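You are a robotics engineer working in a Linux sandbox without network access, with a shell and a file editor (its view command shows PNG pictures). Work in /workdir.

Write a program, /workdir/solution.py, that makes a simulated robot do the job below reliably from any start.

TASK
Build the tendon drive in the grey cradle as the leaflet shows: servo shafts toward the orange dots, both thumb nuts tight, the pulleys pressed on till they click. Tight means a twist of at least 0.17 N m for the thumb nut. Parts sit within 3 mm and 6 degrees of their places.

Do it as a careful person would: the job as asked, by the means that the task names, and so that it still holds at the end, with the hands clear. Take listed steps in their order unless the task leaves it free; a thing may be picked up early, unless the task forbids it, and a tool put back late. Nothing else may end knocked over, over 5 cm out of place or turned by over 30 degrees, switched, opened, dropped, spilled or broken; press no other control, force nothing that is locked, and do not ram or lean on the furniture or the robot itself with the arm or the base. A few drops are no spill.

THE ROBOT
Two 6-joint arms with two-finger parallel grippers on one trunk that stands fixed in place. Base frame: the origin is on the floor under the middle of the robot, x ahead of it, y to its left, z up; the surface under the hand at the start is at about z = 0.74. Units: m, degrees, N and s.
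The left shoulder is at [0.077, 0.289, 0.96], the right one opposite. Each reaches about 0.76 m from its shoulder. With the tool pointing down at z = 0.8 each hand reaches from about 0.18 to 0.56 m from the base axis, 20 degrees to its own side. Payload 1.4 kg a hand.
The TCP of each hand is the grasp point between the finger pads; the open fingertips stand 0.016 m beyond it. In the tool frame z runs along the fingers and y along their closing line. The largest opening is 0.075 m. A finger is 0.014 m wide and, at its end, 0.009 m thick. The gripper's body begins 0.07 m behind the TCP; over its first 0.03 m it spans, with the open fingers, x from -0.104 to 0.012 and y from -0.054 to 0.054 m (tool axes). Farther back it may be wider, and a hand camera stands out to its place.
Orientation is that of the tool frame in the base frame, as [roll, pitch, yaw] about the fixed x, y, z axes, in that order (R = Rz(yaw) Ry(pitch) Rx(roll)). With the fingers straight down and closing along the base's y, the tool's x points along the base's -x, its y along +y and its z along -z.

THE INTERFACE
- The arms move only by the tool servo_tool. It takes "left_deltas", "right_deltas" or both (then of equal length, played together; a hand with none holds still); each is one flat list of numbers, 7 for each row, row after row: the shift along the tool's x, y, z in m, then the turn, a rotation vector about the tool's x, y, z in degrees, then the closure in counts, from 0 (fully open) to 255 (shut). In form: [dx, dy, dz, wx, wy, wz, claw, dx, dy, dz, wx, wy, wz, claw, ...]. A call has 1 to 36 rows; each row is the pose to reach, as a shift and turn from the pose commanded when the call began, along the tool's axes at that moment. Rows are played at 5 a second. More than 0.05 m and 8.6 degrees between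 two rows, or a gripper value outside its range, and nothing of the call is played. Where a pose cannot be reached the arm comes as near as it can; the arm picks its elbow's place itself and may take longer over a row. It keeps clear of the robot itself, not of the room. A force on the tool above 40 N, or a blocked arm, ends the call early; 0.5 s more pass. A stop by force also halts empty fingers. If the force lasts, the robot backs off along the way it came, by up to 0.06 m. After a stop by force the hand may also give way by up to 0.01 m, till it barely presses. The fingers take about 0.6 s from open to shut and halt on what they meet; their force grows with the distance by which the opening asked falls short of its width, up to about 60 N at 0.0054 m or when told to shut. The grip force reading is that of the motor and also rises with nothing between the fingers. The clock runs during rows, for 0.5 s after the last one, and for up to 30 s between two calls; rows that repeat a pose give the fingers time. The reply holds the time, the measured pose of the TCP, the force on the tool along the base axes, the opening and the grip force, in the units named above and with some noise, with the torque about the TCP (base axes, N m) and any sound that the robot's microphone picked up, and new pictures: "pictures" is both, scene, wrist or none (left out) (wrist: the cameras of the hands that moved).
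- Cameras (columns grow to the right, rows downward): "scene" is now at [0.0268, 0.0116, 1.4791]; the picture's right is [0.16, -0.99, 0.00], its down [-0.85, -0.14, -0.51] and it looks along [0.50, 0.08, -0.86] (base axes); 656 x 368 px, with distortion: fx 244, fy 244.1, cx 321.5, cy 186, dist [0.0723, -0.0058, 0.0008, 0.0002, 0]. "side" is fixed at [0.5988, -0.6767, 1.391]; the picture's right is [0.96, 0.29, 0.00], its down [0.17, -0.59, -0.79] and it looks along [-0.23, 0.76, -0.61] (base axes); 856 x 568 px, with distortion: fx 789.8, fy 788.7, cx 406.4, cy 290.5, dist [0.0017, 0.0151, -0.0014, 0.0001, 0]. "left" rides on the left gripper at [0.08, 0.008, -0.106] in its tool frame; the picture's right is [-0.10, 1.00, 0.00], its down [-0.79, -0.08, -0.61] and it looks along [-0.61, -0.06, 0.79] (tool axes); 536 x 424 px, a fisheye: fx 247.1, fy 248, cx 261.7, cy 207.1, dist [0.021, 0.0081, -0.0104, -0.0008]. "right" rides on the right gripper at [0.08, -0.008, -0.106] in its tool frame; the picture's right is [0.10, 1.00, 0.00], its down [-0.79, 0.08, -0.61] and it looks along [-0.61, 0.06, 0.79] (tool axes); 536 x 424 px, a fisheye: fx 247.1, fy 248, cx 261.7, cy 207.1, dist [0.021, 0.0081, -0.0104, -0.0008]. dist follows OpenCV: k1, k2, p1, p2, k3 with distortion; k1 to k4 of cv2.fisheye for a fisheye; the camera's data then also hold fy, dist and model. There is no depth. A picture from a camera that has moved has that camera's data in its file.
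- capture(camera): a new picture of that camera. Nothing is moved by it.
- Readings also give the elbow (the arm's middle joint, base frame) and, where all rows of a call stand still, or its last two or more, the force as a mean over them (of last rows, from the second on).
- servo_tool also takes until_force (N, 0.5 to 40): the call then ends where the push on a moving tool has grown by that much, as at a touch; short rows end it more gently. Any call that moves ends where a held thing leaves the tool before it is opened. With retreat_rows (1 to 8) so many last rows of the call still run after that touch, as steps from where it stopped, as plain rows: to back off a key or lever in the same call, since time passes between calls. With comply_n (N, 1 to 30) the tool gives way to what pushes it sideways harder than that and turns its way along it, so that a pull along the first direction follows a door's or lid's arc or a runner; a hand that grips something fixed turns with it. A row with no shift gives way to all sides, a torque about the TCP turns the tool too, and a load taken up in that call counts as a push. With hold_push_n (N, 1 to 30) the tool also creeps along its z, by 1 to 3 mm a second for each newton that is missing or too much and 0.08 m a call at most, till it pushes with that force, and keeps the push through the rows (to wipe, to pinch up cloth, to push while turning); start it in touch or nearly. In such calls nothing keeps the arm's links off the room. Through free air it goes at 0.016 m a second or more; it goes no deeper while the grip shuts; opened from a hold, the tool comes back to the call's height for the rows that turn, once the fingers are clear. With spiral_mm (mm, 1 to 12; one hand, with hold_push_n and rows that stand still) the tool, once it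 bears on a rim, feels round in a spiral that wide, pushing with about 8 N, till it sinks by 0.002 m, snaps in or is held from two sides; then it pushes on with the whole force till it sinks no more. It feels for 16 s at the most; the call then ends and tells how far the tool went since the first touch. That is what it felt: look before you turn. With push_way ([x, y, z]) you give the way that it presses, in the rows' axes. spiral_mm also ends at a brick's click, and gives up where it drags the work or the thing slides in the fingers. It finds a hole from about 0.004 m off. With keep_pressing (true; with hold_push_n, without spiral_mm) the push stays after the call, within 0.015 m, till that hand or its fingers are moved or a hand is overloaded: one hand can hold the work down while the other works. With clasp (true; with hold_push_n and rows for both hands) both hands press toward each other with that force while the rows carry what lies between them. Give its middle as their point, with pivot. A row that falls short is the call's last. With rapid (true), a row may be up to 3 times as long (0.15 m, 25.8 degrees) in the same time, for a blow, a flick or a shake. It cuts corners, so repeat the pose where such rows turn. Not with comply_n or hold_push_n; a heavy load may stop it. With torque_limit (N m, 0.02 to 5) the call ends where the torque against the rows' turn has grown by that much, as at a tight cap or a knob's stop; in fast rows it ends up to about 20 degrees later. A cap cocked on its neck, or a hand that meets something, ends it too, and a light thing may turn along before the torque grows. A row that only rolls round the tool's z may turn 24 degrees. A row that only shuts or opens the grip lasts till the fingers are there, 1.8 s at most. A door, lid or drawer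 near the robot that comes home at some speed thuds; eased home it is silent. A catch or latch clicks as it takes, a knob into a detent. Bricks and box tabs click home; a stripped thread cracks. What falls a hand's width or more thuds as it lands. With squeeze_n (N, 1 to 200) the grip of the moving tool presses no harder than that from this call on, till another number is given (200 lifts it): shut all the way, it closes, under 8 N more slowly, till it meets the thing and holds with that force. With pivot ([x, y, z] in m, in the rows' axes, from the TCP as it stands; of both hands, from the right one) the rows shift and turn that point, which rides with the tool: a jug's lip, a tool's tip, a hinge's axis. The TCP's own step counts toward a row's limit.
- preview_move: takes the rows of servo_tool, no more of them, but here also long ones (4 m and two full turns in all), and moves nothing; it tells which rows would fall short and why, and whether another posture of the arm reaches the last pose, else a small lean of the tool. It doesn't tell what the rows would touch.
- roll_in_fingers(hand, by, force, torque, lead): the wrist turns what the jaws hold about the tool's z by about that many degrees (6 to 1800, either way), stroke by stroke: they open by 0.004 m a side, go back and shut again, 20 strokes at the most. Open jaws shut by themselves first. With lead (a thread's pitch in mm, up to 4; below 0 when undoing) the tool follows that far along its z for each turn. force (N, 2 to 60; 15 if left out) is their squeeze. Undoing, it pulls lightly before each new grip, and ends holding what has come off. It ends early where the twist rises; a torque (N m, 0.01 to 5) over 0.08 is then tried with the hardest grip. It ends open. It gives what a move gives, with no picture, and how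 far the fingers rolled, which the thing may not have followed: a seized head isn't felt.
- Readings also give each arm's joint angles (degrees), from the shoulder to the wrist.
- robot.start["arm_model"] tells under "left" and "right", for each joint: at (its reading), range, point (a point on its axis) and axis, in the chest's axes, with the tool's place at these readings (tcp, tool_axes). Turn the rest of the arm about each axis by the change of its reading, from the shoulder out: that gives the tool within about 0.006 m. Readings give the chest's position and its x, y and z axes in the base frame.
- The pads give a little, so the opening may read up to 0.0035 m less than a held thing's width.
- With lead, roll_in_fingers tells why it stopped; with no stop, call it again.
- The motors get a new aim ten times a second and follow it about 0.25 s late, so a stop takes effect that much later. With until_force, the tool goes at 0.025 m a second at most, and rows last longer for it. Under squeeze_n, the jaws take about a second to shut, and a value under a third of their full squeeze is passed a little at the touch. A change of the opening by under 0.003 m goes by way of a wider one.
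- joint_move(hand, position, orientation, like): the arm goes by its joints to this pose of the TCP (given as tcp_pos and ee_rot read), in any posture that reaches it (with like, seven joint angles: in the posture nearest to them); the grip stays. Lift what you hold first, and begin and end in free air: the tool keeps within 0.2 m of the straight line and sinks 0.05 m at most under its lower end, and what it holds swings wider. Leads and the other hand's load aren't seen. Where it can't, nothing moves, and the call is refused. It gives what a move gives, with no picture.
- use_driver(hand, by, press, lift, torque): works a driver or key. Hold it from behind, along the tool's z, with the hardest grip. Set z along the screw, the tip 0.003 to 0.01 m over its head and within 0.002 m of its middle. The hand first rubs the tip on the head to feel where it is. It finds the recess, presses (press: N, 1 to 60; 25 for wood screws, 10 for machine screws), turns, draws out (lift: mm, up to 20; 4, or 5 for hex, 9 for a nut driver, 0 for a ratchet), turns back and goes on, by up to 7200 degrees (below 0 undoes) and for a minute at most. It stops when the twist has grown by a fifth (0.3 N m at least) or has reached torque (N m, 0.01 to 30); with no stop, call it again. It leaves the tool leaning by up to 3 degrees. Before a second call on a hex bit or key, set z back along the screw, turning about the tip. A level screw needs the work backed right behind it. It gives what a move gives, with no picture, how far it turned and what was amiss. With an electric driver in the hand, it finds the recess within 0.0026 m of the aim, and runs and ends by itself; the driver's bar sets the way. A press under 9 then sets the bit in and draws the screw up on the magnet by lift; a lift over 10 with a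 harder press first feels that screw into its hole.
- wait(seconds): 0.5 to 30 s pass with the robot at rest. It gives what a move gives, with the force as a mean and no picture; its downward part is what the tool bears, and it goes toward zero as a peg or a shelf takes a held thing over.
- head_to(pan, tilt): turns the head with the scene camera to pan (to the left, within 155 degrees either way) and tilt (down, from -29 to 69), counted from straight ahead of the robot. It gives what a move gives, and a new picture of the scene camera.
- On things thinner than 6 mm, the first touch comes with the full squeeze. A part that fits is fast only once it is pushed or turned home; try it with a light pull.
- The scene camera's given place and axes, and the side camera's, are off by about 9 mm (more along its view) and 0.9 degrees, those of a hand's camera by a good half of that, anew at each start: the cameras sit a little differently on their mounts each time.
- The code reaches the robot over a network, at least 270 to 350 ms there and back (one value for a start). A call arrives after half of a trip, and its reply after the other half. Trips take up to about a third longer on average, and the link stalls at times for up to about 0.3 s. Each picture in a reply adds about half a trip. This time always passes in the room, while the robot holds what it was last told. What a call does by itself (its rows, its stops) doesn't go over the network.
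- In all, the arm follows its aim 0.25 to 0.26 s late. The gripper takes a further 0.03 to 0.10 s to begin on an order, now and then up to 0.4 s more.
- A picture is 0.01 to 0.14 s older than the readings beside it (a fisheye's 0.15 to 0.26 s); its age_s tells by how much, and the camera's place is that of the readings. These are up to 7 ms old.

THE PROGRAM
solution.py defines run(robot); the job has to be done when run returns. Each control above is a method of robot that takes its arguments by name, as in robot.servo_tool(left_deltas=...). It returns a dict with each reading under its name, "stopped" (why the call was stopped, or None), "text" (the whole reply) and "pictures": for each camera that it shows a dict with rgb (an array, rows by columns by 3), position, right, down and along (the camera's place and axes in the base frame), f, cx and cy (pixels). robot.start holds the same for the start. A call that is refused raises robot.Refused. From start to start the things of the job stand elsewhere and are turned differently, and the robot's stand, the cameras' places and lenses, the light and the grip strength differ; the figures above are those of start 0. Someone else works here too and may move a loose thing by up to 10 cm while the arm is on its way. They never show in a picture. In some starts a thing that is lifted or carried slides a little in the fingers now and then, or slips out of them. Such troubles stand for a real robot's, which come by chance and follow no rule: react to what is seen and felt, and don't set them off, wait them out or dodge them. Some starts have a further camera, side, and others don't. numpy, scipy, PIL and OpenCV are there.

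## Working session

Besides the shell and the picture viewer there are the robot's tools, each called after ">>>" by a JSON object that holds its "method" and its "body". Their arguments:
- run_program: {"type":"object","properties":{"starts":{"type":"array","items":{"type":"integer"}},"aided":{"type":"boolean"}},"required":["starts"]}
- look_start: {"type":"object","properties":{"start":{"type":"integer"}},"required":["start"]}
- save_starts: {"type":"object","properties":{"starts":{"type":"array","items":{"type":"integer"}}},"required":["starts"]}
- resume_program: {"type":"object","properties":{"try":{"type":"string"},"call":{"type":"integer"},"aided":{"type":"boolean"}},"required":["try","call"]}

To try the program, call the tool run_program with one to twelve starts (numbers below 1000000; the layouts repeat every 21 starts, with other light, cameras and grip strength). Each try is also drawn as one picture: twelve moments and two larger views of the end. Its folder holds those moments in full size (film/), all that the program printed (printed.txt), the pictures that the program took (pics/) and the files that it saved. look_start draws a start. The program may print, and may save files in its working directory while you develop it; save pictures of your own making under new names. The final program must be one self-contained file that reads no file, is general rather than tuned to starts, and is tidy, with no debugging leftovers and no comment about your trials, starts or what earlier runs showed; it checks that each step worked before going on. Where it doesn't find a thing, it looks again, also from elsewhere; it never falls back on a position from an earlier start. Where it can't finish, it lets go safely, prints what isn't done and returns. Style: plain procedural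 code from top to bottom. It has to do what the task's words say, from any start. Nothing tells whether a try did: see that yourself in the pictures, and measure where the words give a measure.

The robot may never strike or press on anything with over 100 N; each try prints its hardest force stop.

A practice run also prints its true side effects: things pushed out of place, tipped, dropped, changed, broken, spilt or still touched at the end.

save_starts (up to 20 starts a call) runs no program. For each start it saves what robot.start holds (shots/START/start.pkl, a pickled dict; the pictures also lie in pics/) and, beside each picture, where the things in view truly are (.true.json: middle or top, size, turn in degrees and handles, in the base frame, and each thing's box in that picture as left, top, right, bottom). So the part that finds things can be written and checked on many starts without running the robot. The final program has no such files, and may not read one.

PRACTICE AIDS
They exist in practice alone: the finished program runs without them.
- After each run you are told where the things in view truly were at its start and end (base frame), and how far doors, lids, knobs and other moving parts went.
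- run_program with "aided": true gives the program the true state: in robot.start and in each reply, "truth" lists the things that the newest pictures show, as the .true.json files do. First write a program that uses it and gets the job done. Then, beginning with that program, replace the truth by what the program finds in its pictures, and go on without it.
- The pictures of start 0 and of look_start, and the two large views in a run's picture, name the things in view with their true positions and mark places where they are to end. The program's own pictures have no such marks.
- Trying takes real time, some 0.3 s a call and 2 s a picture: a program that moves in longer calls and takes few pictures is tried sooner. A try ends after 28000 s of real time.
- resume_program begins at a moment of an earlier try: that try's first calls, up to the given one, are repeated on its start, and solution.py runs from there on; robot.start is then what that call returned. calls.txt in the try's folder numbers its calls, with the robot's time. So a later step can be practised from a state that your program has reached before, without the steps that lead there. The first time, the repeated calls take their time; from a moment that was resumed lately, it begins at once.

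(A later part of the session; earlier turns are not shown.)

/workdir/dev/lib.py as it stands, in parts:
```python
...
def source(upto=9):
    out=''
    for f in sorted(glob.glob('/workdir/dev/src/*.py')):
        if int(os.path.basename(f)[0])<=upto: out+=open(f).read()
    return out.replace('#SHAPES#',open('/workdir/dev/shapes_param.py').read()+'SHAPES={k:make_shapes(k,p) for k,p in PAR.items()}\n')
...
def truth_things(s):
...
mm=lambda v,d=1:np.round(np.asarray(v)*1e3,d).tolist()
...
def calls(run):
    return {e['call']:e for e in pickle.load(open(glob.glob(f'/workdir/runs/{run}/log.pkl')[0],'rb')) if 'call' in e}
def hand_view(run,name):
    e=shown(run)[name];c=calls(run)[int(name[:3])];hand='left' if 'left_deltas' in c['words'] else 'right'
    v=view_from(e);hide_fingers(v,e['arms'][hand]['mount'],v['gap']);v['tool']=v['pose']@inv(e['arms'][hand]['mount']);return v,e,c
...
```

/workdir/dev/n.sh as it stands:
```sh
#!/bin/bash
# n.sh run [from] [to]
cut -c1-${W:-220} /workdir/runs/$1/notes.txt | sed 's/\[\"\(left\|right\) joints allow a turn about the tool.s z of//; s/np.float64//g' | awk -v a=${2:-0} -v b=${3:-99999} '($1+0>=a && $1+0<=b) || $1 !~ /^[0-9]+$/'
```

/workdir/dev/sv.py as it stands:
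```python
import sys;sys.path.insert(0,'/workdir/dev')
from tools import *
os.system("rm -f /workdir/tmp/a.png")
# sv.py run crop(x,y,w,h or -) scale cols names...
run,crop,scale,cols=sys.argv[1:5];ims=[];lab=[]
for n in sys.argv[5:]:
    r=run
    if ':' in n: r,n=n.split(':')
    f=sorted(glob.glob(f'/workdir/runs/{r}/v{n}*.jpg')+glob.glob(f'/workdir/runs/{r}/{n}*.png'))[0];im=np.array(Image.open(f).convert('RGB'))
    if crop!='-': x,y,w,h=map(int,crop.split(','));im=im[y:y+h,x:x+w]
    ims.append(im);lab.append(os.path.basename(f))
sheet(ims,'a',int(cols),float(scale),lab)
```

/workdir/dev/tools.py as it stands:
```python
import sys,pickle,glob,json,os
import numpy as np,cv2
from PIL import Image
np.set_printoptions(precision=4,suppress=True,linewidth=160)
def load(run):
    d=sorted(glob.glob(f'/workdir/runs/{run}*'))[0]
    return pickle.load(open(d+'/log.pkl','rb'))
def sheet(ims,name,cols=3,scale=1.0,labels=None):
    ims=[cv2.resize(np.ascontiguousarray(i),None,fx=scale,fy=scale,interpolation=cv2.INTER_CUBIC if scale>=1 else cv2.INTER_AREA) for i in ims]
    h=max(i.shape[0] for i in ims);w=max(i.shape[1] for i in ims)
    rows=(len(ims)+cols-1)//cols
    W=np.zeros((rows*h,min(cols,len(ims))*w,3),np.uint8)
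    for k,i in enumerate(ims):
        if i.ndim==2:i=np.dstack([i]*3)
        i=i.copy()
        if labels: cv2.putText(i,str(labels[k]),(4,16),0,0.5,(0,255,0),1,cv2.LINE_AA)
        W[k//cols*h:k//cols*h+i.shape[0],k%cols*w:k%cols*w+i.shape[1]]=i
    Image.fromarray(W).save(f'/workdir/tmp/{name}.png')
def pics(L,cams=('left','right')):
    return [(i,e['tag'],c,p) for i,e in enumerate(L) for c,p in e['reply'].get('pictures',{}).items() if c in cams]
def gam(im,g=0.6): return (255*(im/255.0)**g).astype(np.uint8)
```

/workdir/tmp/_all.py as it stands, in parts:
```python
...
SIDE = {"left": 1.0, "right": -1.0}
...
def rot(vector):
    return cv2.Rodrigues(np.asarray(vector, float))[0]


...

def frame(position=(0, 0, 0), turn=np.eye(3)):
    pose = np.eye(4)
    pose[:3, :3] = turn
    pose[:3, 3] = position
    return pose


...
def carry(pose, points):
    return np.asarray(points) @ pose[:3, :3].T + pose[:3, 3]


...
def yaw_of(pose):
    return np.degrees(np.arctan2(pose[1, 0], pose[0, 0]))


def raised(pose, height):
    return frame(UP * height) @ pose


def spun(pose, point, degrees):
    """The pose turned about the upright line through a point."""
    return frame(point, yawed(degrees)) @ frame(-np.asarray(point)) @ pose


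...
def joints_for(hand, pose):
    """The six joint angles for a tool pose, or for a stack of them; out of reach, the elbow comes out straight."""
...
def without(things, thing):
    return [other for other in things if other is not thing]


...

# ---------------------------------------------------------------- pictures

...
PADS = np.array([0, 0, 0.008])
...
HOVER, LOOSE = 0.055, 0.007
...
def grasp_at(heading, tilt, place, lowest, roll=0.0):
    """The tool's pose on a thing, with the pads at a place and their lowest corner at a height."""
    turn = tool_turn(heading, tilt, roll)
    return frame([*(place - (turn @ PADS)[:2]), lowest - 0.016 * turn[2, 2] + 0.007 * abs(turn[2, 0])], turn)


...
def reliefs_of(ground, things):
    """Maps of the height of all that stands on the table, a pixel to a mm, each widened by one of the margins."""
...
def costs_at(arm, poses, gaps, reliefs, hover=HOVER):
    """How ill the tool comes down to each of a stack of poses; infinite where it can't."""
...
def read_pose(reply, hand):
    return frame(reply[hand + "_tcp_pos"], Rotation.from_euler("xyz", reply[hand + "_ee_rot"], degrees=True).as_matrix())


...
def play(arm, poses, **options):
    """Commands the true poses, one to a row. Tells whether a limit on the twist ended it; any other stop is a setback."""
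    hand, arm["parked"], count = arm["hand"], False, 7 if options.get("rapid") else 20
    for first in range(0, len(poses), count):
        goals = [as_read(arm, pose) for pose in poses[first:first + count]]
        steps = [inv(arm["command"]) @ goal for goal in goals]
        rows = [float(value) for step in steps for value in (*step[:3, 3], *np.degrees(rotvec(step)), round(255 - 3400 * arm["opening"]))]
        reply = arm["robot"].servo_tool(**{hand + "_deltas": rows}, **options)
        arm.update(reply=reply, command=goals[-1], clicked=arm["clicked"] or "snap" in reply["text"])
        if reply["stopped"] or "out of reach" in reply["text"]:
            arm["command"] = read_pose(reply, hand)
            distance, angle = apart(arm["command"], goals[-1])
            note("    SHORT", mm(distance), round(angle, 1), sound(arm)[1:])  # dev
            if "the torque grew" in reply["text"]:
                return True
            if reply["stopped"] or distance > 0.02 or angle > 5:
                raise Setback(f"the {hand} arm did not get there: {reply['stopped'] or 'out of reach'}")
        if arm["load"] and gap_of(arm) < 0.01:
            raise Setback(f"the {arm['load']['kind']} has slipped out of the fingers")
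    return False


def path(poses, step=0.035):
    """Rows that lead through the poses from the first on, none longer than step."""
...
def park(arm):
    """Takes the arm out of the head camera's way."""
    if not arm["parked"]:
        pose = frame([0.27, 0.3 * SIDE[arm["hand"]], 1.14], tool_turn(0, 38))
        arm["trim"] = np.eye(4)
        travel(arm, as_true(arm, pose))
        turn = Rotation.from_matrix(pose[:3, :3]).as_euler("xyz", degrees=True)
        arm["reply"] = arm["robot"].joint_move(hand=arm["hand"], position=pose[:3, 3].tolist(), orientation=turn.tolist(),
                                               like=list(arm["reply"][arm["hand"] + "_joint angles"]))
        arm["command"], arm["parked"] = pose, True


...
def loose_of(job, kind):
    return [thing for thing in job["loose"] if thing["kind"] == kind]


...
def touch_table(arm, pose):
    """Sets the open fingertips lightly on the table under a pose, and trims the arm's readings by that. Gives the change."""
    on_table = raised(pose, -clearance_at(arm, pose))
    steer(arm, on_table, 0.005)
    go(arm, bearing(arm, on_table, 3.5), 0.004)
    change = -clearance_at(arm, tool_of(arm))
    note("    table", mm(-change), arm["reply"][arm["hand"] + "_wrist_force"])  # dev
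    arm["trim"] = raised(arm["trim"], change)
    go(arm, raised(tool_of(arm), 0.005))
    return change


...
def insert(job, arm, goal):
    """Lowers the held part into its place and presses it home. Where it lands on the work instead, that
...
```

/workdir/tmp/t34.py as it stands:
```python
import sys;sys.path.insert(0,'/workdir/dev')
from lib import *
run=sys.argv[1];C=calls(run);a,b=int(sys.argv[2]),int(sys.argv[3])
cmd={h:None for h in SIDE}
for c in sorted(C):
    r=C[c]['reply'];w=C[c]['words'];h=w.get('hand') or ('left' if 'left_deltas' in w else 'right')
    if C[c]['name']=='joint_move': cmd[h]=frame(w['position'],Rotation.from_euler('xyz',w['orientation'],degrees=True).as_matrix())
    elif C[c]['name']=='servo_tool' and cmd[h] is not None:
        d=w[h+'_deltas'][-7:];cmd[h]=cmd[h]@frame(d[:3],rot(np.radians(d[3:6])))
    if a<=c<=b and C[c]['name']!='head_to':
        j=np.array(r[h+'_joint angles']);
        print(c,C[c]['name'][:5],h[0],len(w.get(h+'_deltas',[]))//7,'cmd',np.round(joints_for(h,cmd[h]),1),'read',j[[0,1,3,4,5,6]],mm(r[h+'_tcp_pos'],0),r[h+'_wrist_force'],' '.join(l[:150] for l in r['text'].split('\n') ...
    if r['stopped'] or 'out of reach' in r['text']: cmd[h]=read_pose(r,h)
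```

```bash
cd /workdir && python3 tmp/t34.py 024_start35 174 228 | cut -c1-230
```

```text
174 servo l 4 cmd [ 16.6  43.4  62.1  77.5  88.2 -29.9] read [ 16.6  44.   62.7  77.1  88.3 -29.9] [450.0, 202.0, 899.0] [0.5, -0.3, -1.8] 
175 servo l 1 cmd [ 16.6  43.4  62.1  77.5  88.2 -29.9] read [ 16.6  44.   62.7  77.   88.3 -29.9] [450.0, 202.0, 899.0] [1.5, -0.7, -1.5] 
176 servo l 15 cmd [ -0.  -26.6  90.9  77.7  90.    0. ] read [  0.4 -26.6  90.9  76.4  90.2   0.1] [275.0, 299.0, 1143.0] [0.1, -0.8, 0.2] 
177 joint l 0 cmd [ -0.  -26.6  90.9  77.7  90.   -0. ] read [  0.2 -26.6  90.9  77.   90.2   0.1] [273.0, 300.0, 1141.0] [-0.6, -1.3, -0.5] 
179 servo l 18 cmd [ 11.3  61.9  37.6  78.3  69.9 -63.5] read [ 11.2  62.   36.1  79.7  70.2 -63.1] [540.0, 185.0, 864.0] [7.8, -0.8, 2.8] 
180 servo l 1 cmd [ 11.3  61.9  37.6  78.3  69.9 -63.5] read [ 11.2  62.2  35.9  79.5  70.2 -63.1] [542.0, 185.0, 864.0] [6.4, -0.9, 1.4] 
181 servo l 2 cmd [ 11.3  61.9  37.6  78.3  69.9 -63.5] read [ 11.2  61.6  38.7  78.   70.1 -63.3] [538.0, 185.0, 857.0] [-2.5, 0.5, -0.4] 
182 servo l 4 cmd [ 11.2  68.4  16.   93.8  70.  -63.3] read [ 11.2  64.2  27.   89.2  70.1 -63.2] [530.0, 186.0, 886.0] [10.9, -1.4, 0.1] 
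183 servo l 1 cmd [ 11.2  68.4  16.   93.8  70.  -63.3] read [ 11.2  63.1  26.3  87.8  70.1 -63.3] [539.0, 185.0, 898.0] [5.5, -0.5, 1.4] 
184 servo l 19 cmd [ -0.  -26.6  90.9  77.7  90.   -0. ] read [ 10.9  58.8  31.5  85.1  70.7 -60.7] [537.0, 189.0, 911.0] [2.5, -0.7, -1.1] left : row 2 (row 2: joint 4 at its end (1 is at the shoulder); short by 0.011 m and 1.0 d
185 servo l 2 cmd [ 10.9  58.9  31.2  85.3  70.6 -60.8] read [ 11.   58.8  31.1  85.8  70.7 -60.7] [535.0, 189.0, 912.0] [-9.7, 1.4, -3.4] 
186 servo l 4 cmd [ 11.   62.3  16.   97.5  70.7 -60.7] read [ 11.   59.4  28.8  87.8  70.7 -60.7] [533.0, 189.0, 918.0] [4.5, -1.1, 0.2] left : row 1 (row 1: joint 4 at its end (1 is at the shoulder); short by 0.008 m and 0.0 deg
187 servo l 2 cmd [ 11.   59.5  28.6  87.9  70.7 -60.6] read [ 11.   59.4  28.8  87.8  70.7 -60.7] [533.0, 189.0, 918.0] [4.5, -0.3, 0.2] 
188 servo l 4 cmd [ 11.   61.7  16.   98.4  70.7 -60.6] read [ 10.9  55.5  33.4  85.3  70.6 -60.5] [532.0, 190.0, 930.0] [-12.1, 1.3, -5.0] left : row 1 (row 1: joint 4 at its end (1 is at the shoulder); short by 0.007 m and 0.0 d
189 servo l 17 cmd [  0.  -26.6  90.9  77.7  90.    0. ] read [  0.9 -24.4  89.7  78.6  90.8   0.3] [274.0, 299.0, 1137.0] [-1.3, -1.3, -6.3] 
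190 joint l 0 cmd [ -0.  -26.6  90.9  77.7  90.   -0. ] read [  0.2 -26.2  92.6  77.9  90.2   0. ] [268.0, 300.0, 1129.0] [0.6, 1.4, -2.9] 
192 servo l 18 cmd [ 11.3  62.   37.4  78.4  69.9 -63.5] read [ 11.   64.5  33.7  82.   70.2 -63.2] [536.0, 188.0, 855.0] [4.6, -0.8, 1.1] 
193 servo l 1 cmd [ 11.3  62.   37.4  78.4  69.9 -63.5] read [ 11.2  64.5  33.9  80.8  70.2 -63.2] [540.0, 186.0, 853.0] [11.9, -2.8, 1.3] 
194 servo l 2 cmd [ 11.3  62.   37.4  78.4  69.9 -63.5] read [ 11.2  62.7  36.   79.2  70.  -63.4] [542.0, 185.0, 859.0] [0.4, -0.5, 0.9] 
195 servo l 4 cmd [ 11.2  68.3  16.   93.7  70.  -63.4] read [ 11.1  63.8  26.5  89.1  70.  -63.3] [532.0, 187.0, 891.0] [11.2, -1.1, 1.5] 
196 servo l 1 cmd [ 11.2  68.3  16.   93.7  70.  -63.4] read [ 11.2  63.7  25.6  88.7  70.  -63.3] [536.0, 186.0, 895.0] [7.2, -0.8, 3.2] 
197 servo l 19 cmd [  0.  -26.6  90.9  77.7  90.    0. ] read [  0.4 -26.1  93.2  75.1  89.8   0. ] [279.0, 298.0, 1131.0] [-2.9, 0.1, -9.5] stopped in row 19 (left hand): the arm was blocked; 
198 servo l 2 cmd [  0.3 -26.2  93.3  75.   89.7  -0.1] read [  0.4 -26.4  93.2  75.3  89.8   0. ] [277.0, 298.0, 1132.0] [-1.3, -0.2, -5.4] 
199 servo l 4 cmd [  0.3 -20.1  77.9  84.3  89.7  -0.1] read [  0.2 -20.2  77.1  85.4  89.8   0. ] [274.0, 298.0, 1175.0] [-1.3, -0.8, -6.8] 
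200 servo l 1 cmd [  0.3 -20.1  77.9  84.3  89.7  -0.1] read [  0.2 -20.2  76.6  85.3  89.8   0. ] [274.0, 298.0, 1177.0] [-0.7, 0.0, -5.7] 
201 servo l 6 cmd [  0.  -26.6  90.9  77.7  90.    0. ] read [ -0.2 -26.4  88.6  79.2  90.    0.1] [267.0, 300.0, 1148.0] [0.4, -0.6, 2.0] 
202 joint l 0 cmd [ -0.  -26.6  90.9  77.7  90.   -0. ] read [  0.  -26.6  90.6  77.9  90.    0.2] [269.0, 300.0, 1141.0] [-0.5, -0.1, 3.2] 
204 servo l 18 cmd [ 11.2  61.8  37.7  78.3  69.9 -63.5] read [ 11.2  61.8  37.1  79.2  70.  -63.2] [539.0, 185.0, 862.0] [-6.3, 2.2, 0.5] 
205 servo l 1 cmd [ 11.2  61.8  37.7  78.3  69.9 -63.5] read [ 11.2  61.7  37.2  79.1  70.  -63.1] [539.0, 185.0, 862.0] [6.6, -0.9, 2.2] 
206 servo l 8 cmd [  6.7  73.9  29.7  78.4  42.1 -83.8] read [  6.7  73.1  29.9  78.   42.2 -83.9] [562.0, 146.0, 822.0] [-8.0, -1.6, 0.4] 
207 servo l 1 cmd [  6.7  73.9  29.7  78.4  42.1 -83.8] read [  6.8  73.5  30.   78.4  42.2 -83.8] [558.0, 147.0, 818.0] [4.1, -0.1, 1.5] 
208 servo l 3 cmd [  6.6  84.5  16.7  80.2  41.9 -82.4] read [  6.7  86.1  15.3  82.4  42.  -82.4] [560.0, 146.0, 772.0] [0.1, -0.7, 0.5] 
209 servo l 2 cmd [  6.5  83.8  17.2  79.7  42.3 -82.8] read [  6.7  82.3  17.   78.7  42.1 -82.8] [581.0, 145.0, 797.0] [-3.6, 1.2, 2.2] 
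210 servo l 3 cmd [  6.8  86.   16.2  81.6  42.3 -82.4] read [  6.9  87.   17.2  82.4  42.2 -82.7] [550.0, 146.0, 756.0] [-1.0, 0.6, -0.9] 
211 servo l 3 cmd [  6.6  82.7  17.2  78.8  42.2 -82.4] read [  6.7  82.1  16.2  78.6  42.2 -82.6] [584.0, 144.0, 802.0] [-2.6, 0.0, 1.5] 
212 servo l 10 cmd [  6.6  87.8  16.2  78.9  42.  -82.8] read [  6.6  87.1  20.3  77.8  42.  -82.7] [556.0, 148.0, 741.0] [6.5, -0.8, -1.3] 
213 servo l 15 cmd [  7.6  89.4  17.6  84.9  50.2 -76.3] read [  7.3  83.5  21.3  76.5  46.7 -78.2] [566.0, 152.0, 761.0] [-4.7, 0.1, 6.2] 
214 servo l 3 cmd [  7.3  83.3  20.6  77.4  46.7 -78.2] read [  7.2  84.1  19.7  77.4  46.3 -78.2] [567.0, 152.0, 763.0] [-3.9, 1.1, 0.5] 
215 servo l 1 cmd [  7.3  83.3  20.6  77.4  46.7 -78.2] read [  7.2  84.1  19.7  77.3  46.3 -78.1] [567.0, 151.0, 763.0] [0.5, 0.1, 0.5] stopped in row 1 (left hand): the arm was blocked; 
216 servo l 2 cmd [  7.2  84.2  19.6  77.4  46.2 -78.1] read [  7.2  84.1  19.6  77.4  46.3 -78.1] [567.0, 151.0, 763.0] [0.4, 0.2, -0.5] stopped in row 2 (left hand): the arm was blocked; 
217 servo l 2 cmd [  7.2  84.6  18.7  77.9  46.3 -78.1] read [  7.2  84.1  19.6  77.4  46.3 -78.1] [567.0, 151.0, 764.0] [0.1, 0.4, -0.4] stopped in row 2 (left hand): the arm was blocked; 
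218 servo l 2 cmd [  7.2  84.6  18.6  77.9  46.3 -78.1] read [  7.2  84.1  19.6  77.4  46.3 -78.1] [567.0, 151.0, 764.0] [0.2, 0.3, -0.3] stopped in row 2 (left hand): the arm was blocked; 
219 servo l 20 cmd [  0.4 -20.7  87.1  77.7  87.7  -4.1] read [  0.6 -22.6  90.3  74.3  87.3  -4.4] [296.0, 293.0, 1136.0] [-2.9, -0.4, -7.9] stopped in row 20 (left hand): the arm was blocked; 
220 servo l 2 cmd [  0.6 -22.6  90.3  74.4  87.3  -4.4] read [  0.6 -22.2  91.8  73.5  87.3  -4.4] [298.0, 293.0, 1128.0] [-1.5, -1.1, -6.5] stopped in row 2 (left hand): the arm was blocked; 
221 servo l 2 cmd [  0.5 -22.2  91.8  73.5  87.2  -4.4] read [  0.7 -22.1  93.2  73.3  87.3  -4.4] [297.0, 293.0, 1120.0] [-1.1, -0.8, -3.5] stopped in row 2 (left hand): the arm was blocked; 
222 servo l 2 cmd [  0.7 -22.2  93.3  73.3  87.3  -4.3] read [  0.6 -22.1  93.1  73.3  87.3  -4.4] [297.0, 293.0, 1120.0] [-1.0, 0.0, -5.7] 
223 servo l 4 cmd [  0.7 -16.3  78.2  82.5  87.3  -4.3] read [  0.6 -16.3  77.2  82.5  87.2  -4.4] [298.0, 293.0, 1166.0] [-1.0, 0.5, -6.1] 
224 servo l 1 cmd [  0.7 -16.3  78.2  82.5  87.3  -4.3] read [  0.6 -16.3  77.2  82.5  87.2  -4.4] [299.0, 293.0, 1166.0] [-0.9, 0.7, -5.7] 
225 servo l 6 cmd [  0.  -26.6  90.9  77.7  90.    0. ] read [  0.  -26.6  89.2  77.7  89.9  -0.3] [271.0, 300.0, 1149.0] [0.3, 1.0, 0.3] 
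226 joint l 0 cmd [ -0.  -26.6  90.9  77.7  90.   -0. ] read [ -0.1 -26.7  91.1  77.6  89.9  -0.3] [270.0, 300.0, 1140.0] [2.0, -0.9, 5.2] 
228 servo l 17 cmd [ 19.5  53.6  52.4  73.6 101.2  61.7] read [ 19.5  53.7  51.3  74.2 100.9  61.7] [498.0, 138.0, 866.0] [-2.5, 1.8, -1.0] 
```

```bash
cd /workdir && W=200 dev/n.sh 024_start35 157 300
```

```text
157 365s     lies [0.85, 0.69, 0.45, 0.27, 0.23, 0.84]
157 365s   inspect 0.85 [0.2 4.1 0. ] 6 (0, 0, 0)
157 365s MOVE servo [494. 156.] 99 left tilt -0 width 19.6 -> None [416. 168.] -90 cost 13.9
159 373s   sight 0.81 [ 0.1 -0.4  0. ] ERR [-0.3  5.7  0. ] true [-17. 186.   0.] tilt 0
163 379s     settled 4 [ 1.9 -0.   3.5] 0.57
165 382s   sight 0.52 0.64 [ 0.3  2.2 -0.6] [ 0.2 -0.1 -1.8] ERR [-0.1  5.6 -1.8] true [-17. 186.   0.] tilt 0
169 387s     settled 4 [-1.4  2.   3.4] 0.41
170 388s   gripped 19.3 19.6 27.1 [1.9 1.6 5.7]
171 390s CHECKPOINT held
172 393s     SHORT 54.6 86.1 ['stopped in row 8 (left hand): the held thing left the tool; the commanded pose is now the measured one']
172 393s SETBACK the left arm did not get there: stopped in row 8 (left hand): the held thing left the tool; the commanded pose is now the measured one
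177 402s CHECKPOINT servo
178 403s survey [('pl', 633.0, -51.0, 0.99), ('re', 633.0, -51.0, 0), ('se', 566.0, 110.0, 0.72), ('pu', 438.0, -307.0, 0.83), ('pu', 498.0, -195.0, 0.8), ('pu', 563.0, -220.0, 0.72), ('nu', 627.0, -2
178 403s MOVE servo [566. 110.] 83 left tilt 40 width 19.6 -> None [384. -56.] 90 cost 15.7
180 413s     lies [0.35, 0.24, 0.22, 0.4, 0.36, 0.11]
180 413s   inspect 0.35 [-7.2 21.  -0. ] 90 (0, 0, 0)
180 413s SETBACK the servo is not where it was
184 422s     SHORT 368.7 76.4 : [50.0, 0.0]"]
184 422s SETBACK the left arm did not get there: out of reach
186 424s     SHORT 30.1 0.2 : [50.0, 0.0]"]
186 424s SETBACK the left arm did not get there: out of reach
188 426s     SHORT 24.1 1.7 : [50.0, 0.0]"]
188 426s SETBACK the left arm did not get there: out of reach
188 426s CHECKPOINT servo
191 433s survey [('pl', 633.0, -51.0, 0.99), ('re', 633.0, -51.0, 0), ('se', 566.0, 109.0, 0.72), ('pu', 438.0, -307.0, 0.83), ('pu', 497.0, -195.0, 0.8), ('pu', 562.0, -220.0, 0.72), ('nu', 627.0, -2
191 433s MOVE servo [566. 109.] 83 left tilt 40 width 19.6 -> None [384. -56.] 90 cost 15.8
193 443s     lies [0.2, 0.27, 0.24, 0.37, 0.25, 0.13]
193 443s   inspect 0.37 [-17.2  15.5 -15.6] 119 (90, 0, 0)
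193 443s SETBACK the servo is not where it was
197 455s     SHORT 12.7 0.6 ['stops so far: 1', 'stopped in row 19 (left hand): the arm was blocked; the commanded pose is now the measured one']
197 455s SETBACK the left arm did not get there: stopped in row 19 (left hand): the arm was blocked; the commanded pose is now the measured one
202 462s CHECKPOINT servo
203 463s survey [('pl', 633.0, -51.0, 0.99), ('re', 633.0, -51.0, 0), ('se', 566.0, 110.0, 0.71), ('pu', 438.0, -307.0, 0.83), ('pu', 498.0, -195.0, 0.8), ('pu', 563.0, -220.0, 0.72), ('nu', 627.0, -2
203 463s MOVE servo [566. 110.] 84 left tilt 40 width 19.6 -> None [384. -56.] 90 cost 15.7
205 474s     lies [0.42, 0.35, 0.34, 0.77, 0.75, 0.37]
205 474s   inspect 0.77 [  5.8  -4.9 -15.6] 120 (90, 0, 0)
205 474s MOVE servo(90,0,0) [575. 130.] -7 left tilt 46e width 54.0 -> None [ 403. -194.] 30 cost 9.7
207 481s   sight 0.67 [12.4 -2.4  0. ] ERR [17.7  2.3 -0.3] true [ 58. 142. -15.] tilt 90
211 487s     settled 4 [11.5 -2.1 22.4] 4.28
213 494s     table -1.1 [-4.7, 0.1, 6.2]
215 497s     SHORT 2.8 0.5 ['stops so far: 2', 'stopped in row 1 (left hand): the arm was blocked; the commanded pose is now the measured one']
215 497s SETBACK the left arm did not get there: stopped in row 1 (left hand): the arm was blocked; the commanded pose is now the measured one
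216 499s     SHORT 0.3 0.1 ['stops so far: 3', 'stopped in row 2 (left hand): the arm was blocked; the commanded pose is now the measured one']
216 499s SETBACK the left arm did not get there: stopped in row 2 (left hand): the arm was blocked; the commanded pose is now the measured one
217 501s     SHORT 0.1 0.0 ['stops so far: 4', 'stopped in row 2 (left hand): the arm was blocked; the commanded pose is now the measured one']
217 501s SETBACK the left arm did not get there: stopped in row 2 (left hand): the arm was blocked; the commanded pose is now the measured one
218 503s     SHORT 0.0 0.0 ['stops so far: 5', 'stopped in row 2 (left hand): the arm was blocked; the commanded pose is now the measured one']
218 503s SETBACK the left arm did not get there: stopped in row 2 (left hand): the arm was blocked; the commanded pose is now the measured one
218 503s CHECKPOINT servo
219 508s     SHORT 5.5 2.1 ['stops so far: 6', 'stopped in row 20 (left hand): the arm was blocked; the commanded pose is now the measured one']
219 508s SETBACK the left arm did not get there: stopped in row 20 (left hand): the arm was blocked; the commanded pose is now the measured one
220 510s     SHORT 8.6 1.0 ['stops so far: 7', 'stopped in row 2 (left hand): the arm was blocked; the commanded pose is now the measured one']
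220 510s SETBACK the left arm did not get there: stopped in row 2 (left hand): the arm was blocked; the commanded pose is now the measured one
221 512s     SHORT 8.1 1.3 ['stops so far: 8', 'stopped in row 2 (left hand): the arm was blocked; the commanded pose is now the measured one']
221 512s SETBACK the left arm did not get there: stopped in row 2 (left hand): the arm was blocked; the commanded pose is now the measured one
226 519s CHECKPOINT servo
227 520s survey [('pl', 634.0, -51.0, 0.99), ('re', 634.0, -51.0, 0), ('se', 534.0, 114.0, 0.64), ('pu', 438.0, -307.0, 0.83), ('pu', 498.0, -195.0, 0.8), ('pu', 562.0, -220.0, 0.75), ('nu', 627.0, -2
227 520s MOVE servo [534. 114.] 94 left tilt 0 width 19.6 -> None [416. 136.] -30 cost 14.1
229 530s     lies [0.17, 0.12, 0.16, 0.73, 0.35, 0.31]
229 530s   inspect 0.73 [ -0.4  -6.7 -15.6] 122 (90, 0, 0)
229 530s MOVE servo(90,0,0) [534. 132.] 0 left tilt 19e width 54.0 -> None [448. 225.] 0 cost 9.4
232 542s   sight 0.57 [2.9 3.6 0. ] ERR [ 1.3  6.6 -0.3] true [ 26. 143. -15.] tilt 90
233 544s     settled 1 [-1.   0.5 -0.3] 0.13
235 547s     table -2.3 [-1.3, 0.0, 3.4]
237 550s   sight 0.38 0.46 [ 0.  -0.6  0. ] [ 0.  -0.1  0. ] ERR [ 1.4  4.7 -0.3] true [ 26. 143. -15.] tilt 90
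239 553s     settled 2 [ 0.8 -0.   0.4] 0.25
240 554s   gripped 53.0 54.0 26.6 [ 1.2 -0.7  1.4]
241 556s CHECKPOINT held
243 560s     load [0.78, 0.77, 0.18, 0.77] [0.2 0.2 1.5] [0.1 3.1 0. ] gap 52.8 ERR [1.4 8.1 1.3] true [-68. 225.  42.] tilt 90
246 565s   set down [0.2 0.5 1.1]
250 571s CHECKPOINT servo
253 578s survey [('pl', 633.0, -51.0, 0.99), ('re', 633.0, -51.0, 0), ('se', 440.0, 200.0, 0.58), ('pu', 438.0, -307.0, 0.83), ('pu', 498.0, -195.0, 0.8), ('pu', 562.0, -220.0, 0.75), ('nu', 627.0, -2
253 578s MOVE servo [440. 200.] -43 left tilt 15 width 19.6 -> 2 [503.   1.] -3 cost 7.2
255 586s     lies [0.19, 0.28, 0.18, 0.62, 0.47, 0.35]
255 586s   inspect 0.62 [  5.5   1.1 -15.6] 98 (90, 0, 0)
255 586s MOVE servo(90,0,0) [445. 226.] 1 left tilt -20e width 54.0 -> None [668. 168.] 90 cost 2.2
257 593s   sight 0.7 [ 1.3 -0.9  0. ] ERR [-0.9  6.3 -0.3] true [-67. 227. -15.] tilt 90
260 598s     settled 3 [ 0.1 -0.8 -0.5] 0.11
262 602s     table -2.2 [-0.4, 1.5, 3.2]
264 604s   sight 0.22 0.37 [-0.1 -1.   0. ] [ 0.  -0.2  0. ] ERR [-0.9  5.6 -0.3] true [-67. 227. -15.] tilt 90
266 607s     settled 2 [0.3 0.4 0.4] 0.26
267 608s   gripped 53.1 54.0 27.4 [1.1 0.5 1.5]
268 610s CHECKPOINT held
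271 619s     load [0.75, 0.4, 0.26, 0.56] [-0.1 -0.2  0.3] [-0.2  0.3  0. ] gap 52.7 ERR [ 2.9  5.3 -2.1] true [154. 209.  55.] tilt 11
274 625s   set down [-2.3 -0.4 -3. ]
281 639s CHECKPOINT end
```

```bash
cd /workdir && cat > tmp/t35.py <<'E'
import sys;sys.path.insert(0,'/workdir/dev')
from lib import *
rows=[]
for run in sorted(glob.glob('/workdir/runs/02[0-4]*/log.pkl')):
    run=run.split('/')[3];C=calls(run);cmd={h:None for h in SIDE};prev=None
    for c in sorted(C):
        r=C[c]['reply'];w=C[c]['words'];h=w.get('hand') or ('left' if 'left_deltas' in w else 'right')
        if C[c]['name']=='joint_move': cmd[h]=frame(w['position'],Rotation.from_euler('xyz',w['orientation'],degrees=True).as_matrix())
        elif C[c]['name']=='servo_tool' and cmd[h] is not None:
            d=w[h+'_deltas'][-7:];cmd[h]=cmd[h]@frame(d[:3],rot(np.radians(d[3:6])))
            if w.get('pictures')=='wrist' and prev is not None and prev[0]==h:
                j=np.array(r[h+'_joint angles'])[[0,1,3,4,5,6]]
                rows.append((run,c,h,j,np.linalg.norm(np.subtract(r[h+'_tcp_pos'],prev[1]))*1e3,np.linalg.norm(r[h+'_wrist_force']),joints_for(h,cmd[h])-j))
        if C[c]['name']!='head_to': prev=(h,r[h+'_tcp_pos'])
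        if r['stopped'] or 'out of reach' in r['text']: cmd[h]=read_pose(r,h)
E=np.array([x[3][2] for x in rows]);D=np.array([x[4] for x in rows]);F=np.array([x[5] for x in rows])
for lo in range(15,130,5):
    s=(E>=lo)&(E<lo+5)
    if s.any(): print(lo,s.sum(),'drift med %.1f p90 %.1f max %.1f'%(np.median(D[s]),np.percentile(D[s],90),D[s].max()),'F med %.1f'%np.median(F[s]))
for x in rows:
    if x[4]>2.0: print(x[0],x[1],x[2],x[3],round(x[4],1),round(x[5],1))
E
python3 tmp/t35.py | cut -c1-150 | head -90
```

```text
15 2 drift med 0.4 p90 0.6 max 0.6 F med 0.4
20 1 drift med 0.3 p90 0.3 max 0.3 F med 0.8
25 19 drift med 0.1 p90 3.5 max 14.9 F med 3.1
30 61 drift med 0.1 p90 1.9 max 5.3 F med 2.6
35 106 drift med 0.2 p90 1.6 max 3.7 F med 2.2
40 90 drift med 0.1 p90 1.1 max 5.7 F med 2.4
45 113 drift med 0.1 p90 0.6 max 6.0 F med 2.2
50 55 drift med 0.2 p90 0.9 max 3.9 F med 2.1
55 30 drift med 0.1 p90 0.5 max 1.6 F med 1.5
60 51 drift med 0.1 p90 0.7 max 0.9 F med 2.2
65 26 drift med 0.1 p90 0.3 max 2.6 F med 1.5
70 21 drift med 0.1 p90 0.8 max 2.3 F med 2.1
75 41 drift med 0.1 p90 0.9 max 2.5 F med 1.9
80 51 drift med 0.1 p90 0.3 max 0.6 F med 1.8
85 49 drift med 0.1 p90 0.7 max 1.0 F med 1.6
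90 53 drift med 0.1 p90 0.5 max 1.1 F med 1.7
95 38 drift med 0.0 p90 0.3 max 2.4 F med 1.3
100 34 drift med 0.0 p90 0.6 max 1.3 F med 1.1
105 31 drift med 0.1 p90 0.5 max 1.2 F med 1.4
110 33 drift med 0.1 p90 0.5 max 1.0 F med 1.4
115 29 drift med 0.1 p90 0.3 max 1.2 F med 1.1
120 17 drift med 0.1 p90 0.3 max 0.9 F med 1.9
125 4 drift med 0.0 p90 0.1 max 0.1 F med 1.8
022_start15 139 right [ 18.   69.2  38.9  51.6  40.8 -64.6] 2.1 3.7
022_start18 115 left [  4.7  34.8  97.3  57.7 125.2  97.2] 2.4 4.6
022_start2 88 left [ 31.3  63.   35.7  70.1  80.3 -37.5] 3.5 10.7
022_start2 124 right [31.8 57.6 53.4 68.  88.7 29.7] 3.0 3.6
022_start2 142 left [ 16.6  67.8  30.8  62.9  48.8 -65.5] 2.9 12.9
022_start2 144 left [ 17.8  69.5  39.   47.7  40.1 -60.4] 3.7 3.4
022_start2 256 right [  5.2  69.9  32.4  76.7  88.8 104.2] 2.1 1.1
022_start2 404 left [20.7 62.3 39.8 49.  86.6  2.2] 2.4 3.4
022_start7 59 left [ 12.8  62.   41.4  60.1 110.7  43.5] 5.7 5.4
022_start7 166 left [ 17.9  62.6  35.6  76.4  73.9 -51.1] 2.8 7.5
022_start7 180 left [ 32.5  49.   66.6  58.8  73.9 -54.2] 2.6 11.9
024_start21 58 left [36.5 58.6 52.3 65.3 92.5 36.6] 3.9 1.8
024_start21 311 right [ 36.4  44.   74.2  62.4  91.5 -80.9] 2.3 0.9
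024_start25 84 left [23.6 62.7 45.3 69.7 86.5 23.5] 6.0 0.4
024_start25 524 left [ 44.4  72.   28.8  76.8  86.5 112.8] 2.4 4.4
024_start25 529 left [ 44.1  75.6  28.6  72.5  87.4 112.3] 2.9 12.8
024_start25 630 right [19.4 79.4 27.  22.1 88.4  3.1] 2.3 2.7
024_start30 118 left [29.6 66.4 36.5 72.5 93.7 28.7] 3.6 2.0
024_start30 441 left [ 41.3  73.4  39.7  38.2  81.7 -17.2] 2.1 1.3
024_start30 444 left [ 41.3  72.   34.3  45.3  81.6 -17.2] 2.0 1.2
024_start30 469 left [ 38.5  65.2  34.7  58.   77.8 -31.7] 2.0 10.2
024_start33 161 left [ 16.9  78.5  38.   25.2  57.  -44.4] 2.5 2.7
024_start35 183 left [ 11.2  63.1  26.3  87.8  70.1 -63.3] 14.9 5.7
024_start35 193 left [ 11.2  64.5  33.9  80.8  70.2 -63.2] 4.6 12.3
024_start35 196 left [ 11.2  63.7  25.6  88.7  70.  -63.3] 6.1 7.9
024_start35 200 left [  0.2 -20.2  76.6  85.3  89.8   0. ] 2.5 5.7
024_start35 207 left [  6.8  73.5  30.   78.4  42.2 -83.8] 5.3 4.4
```

```bash
cd /workdir && ls runs/024_start29/*.pkl; cat > tmp/t36.py <<'E'
import sys;sys.path.insert(0,'/workdir/dev')
from lib import *
job,move=pickle.load(open(sorted(glob.glob('/workdir/runs/024_start29/state*.pkl'))[-2],'rb'))
print([ (a['hand'],np.round(a['offsets'],1)) for a in job['arms']])
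print([(t['kind'],mm(t['pose'][:3,3],0),round(yaw_of(t['pose']))) for t in job['built']+job['loose']])
th=loose_of(job,'plate')[0]
rel=reliefs_of(job['ground'],job['built']+without(job['loose'],th))
for arm in job['arms']:
  for end in (-1,1):
    for skew in (-45,-36,-30,-24,-18,-12,0,12,18,24,30,36,45):
      for tilt in (50,):
        g=grasp_at(90*end,tilt,(0,-0.084*end),-0.004,0);g=spun(g,carry(g,PADS),skew);p=th['pose']@g
        j=joints_for(arm['hand'],p);jh=joints_for(arm['hand'],raised(p,HOVER))
        if j[2]>14: print(arm['hand'],end,skew,tilt,np.round(j),np.round(jh),costs_at(arm,p[None],np.array([0.072]),rel))
E
python3 tmp/t36.py; python3 dev/sv.py 024_start29 - 0.6 2 123 125 2>&1 | tail -1; ls runs/024_start29/v12*
```

```text
runs/024_start29/log.pkl
runs/024_start29/state023.pkl
runs/024_start29/state037.pkl
runs/024_start29/state052.pkl
runs/024_start29/state069.pkl
runs/024_start29/state089.pkl
runs/024_start29/state104.pkl
runs/024_start29/state118.pkl
runs/024_start29/state131.pkl
runs/024_start29/state141.pkl
runs/024_start29/state151.pkl
runs/024_start29/state161.pkl
runs/024_start29/state171.pkl
runs/024_start29/state181.pkl
runs/024_start29/state191.pkl
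runs/024_start29/state201.pkl
[('left', array([-0.1, -0.2, -0.1, -1.3,  1.7,  1.2])), ('right', array([ 0.9,  0.2, -0.7, -1.5,  1.9,  3.4]))]
[('cradle', [545.0, 5.0, 740.0], 1), ('servo', [545.0, 5.0, 746.0], -179), ('servo', [545.0, 43.0, 746.0], 1), ('servo', [546.0, -33.0, 746.0], 1), ('rest', [677.0, -81.0, 740.0], 5), ('pulley', [473.0, -185.0, 740.0], 0), ('pulley', [451.0, -67.0, 740.0], 0), ('pulley', [433.0, 88.0, 740.0], 0), ('nut', [456.0, 8.0, 740.0], 0), ('nut', [752.0, 115.0, 740.0], 0), ('plate', [677.0, -81.0, 754.0], 5)]
left -1 30 50 [ 21.  89.  17.  30.  65. -23.] [ 21.  84.  14.  37.  65. -23.] [inf]
left -1 36 50 [ 22.  81.  33.  19.  70. -18.] [ 22.  76.  29.  27.  70. -18.] [inf]
left -1 45 50 [ 24.  77.  42.  13.  78. -11.] [ 24.  72.  39.  20.  78. -11.] [inf]
right 1 -45 50 [  6.  73.  49.  19.  57. -32.] [  6.  68.  46.  26.  57. -32.] [inf]
right 1 -36 50 [  5.  81.  30.  34.  51. -42.] [  5.  79.  22.  45.  51. -42.] [inf]
IndexError: list index out of range
runs/024_start29/v122_survey.jpg
runs/024_start29/v125_inspect.jpg
runs/024_start29/v128_setback.jpg
```

```bash
cd /workdir && python3 dev/sv.py 024_start29 - 0.6 2 122 125; python3 - <<'E'
import sys;sys.path.insert(0,'/workdir/dev')
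from lib import *
for t in truth_things(8): print(t['kind'],mm(t['pose'][:3,3],0),round(yaw_of(t['pose'])))
E
```

```text
cradle [536.0, 0.0, 740.0] 0
plate [667.0, -85.0, 754.0] 5
servo [537.0, 207.0, 740.0] -108
servo [574.0, 263.0, 740.0] -4
servo [627.0, 146.0, 740.0] -16
pulley [424.0, 83.0, 740.0] 114
pulley [444.0, -68.0, 740.0] -70
pulley [462.0, -186.0, 740.0] 156
nut [450.0, 6.0, 740.0] -43
nut [741.0, 105.0, 740.0] 150
```

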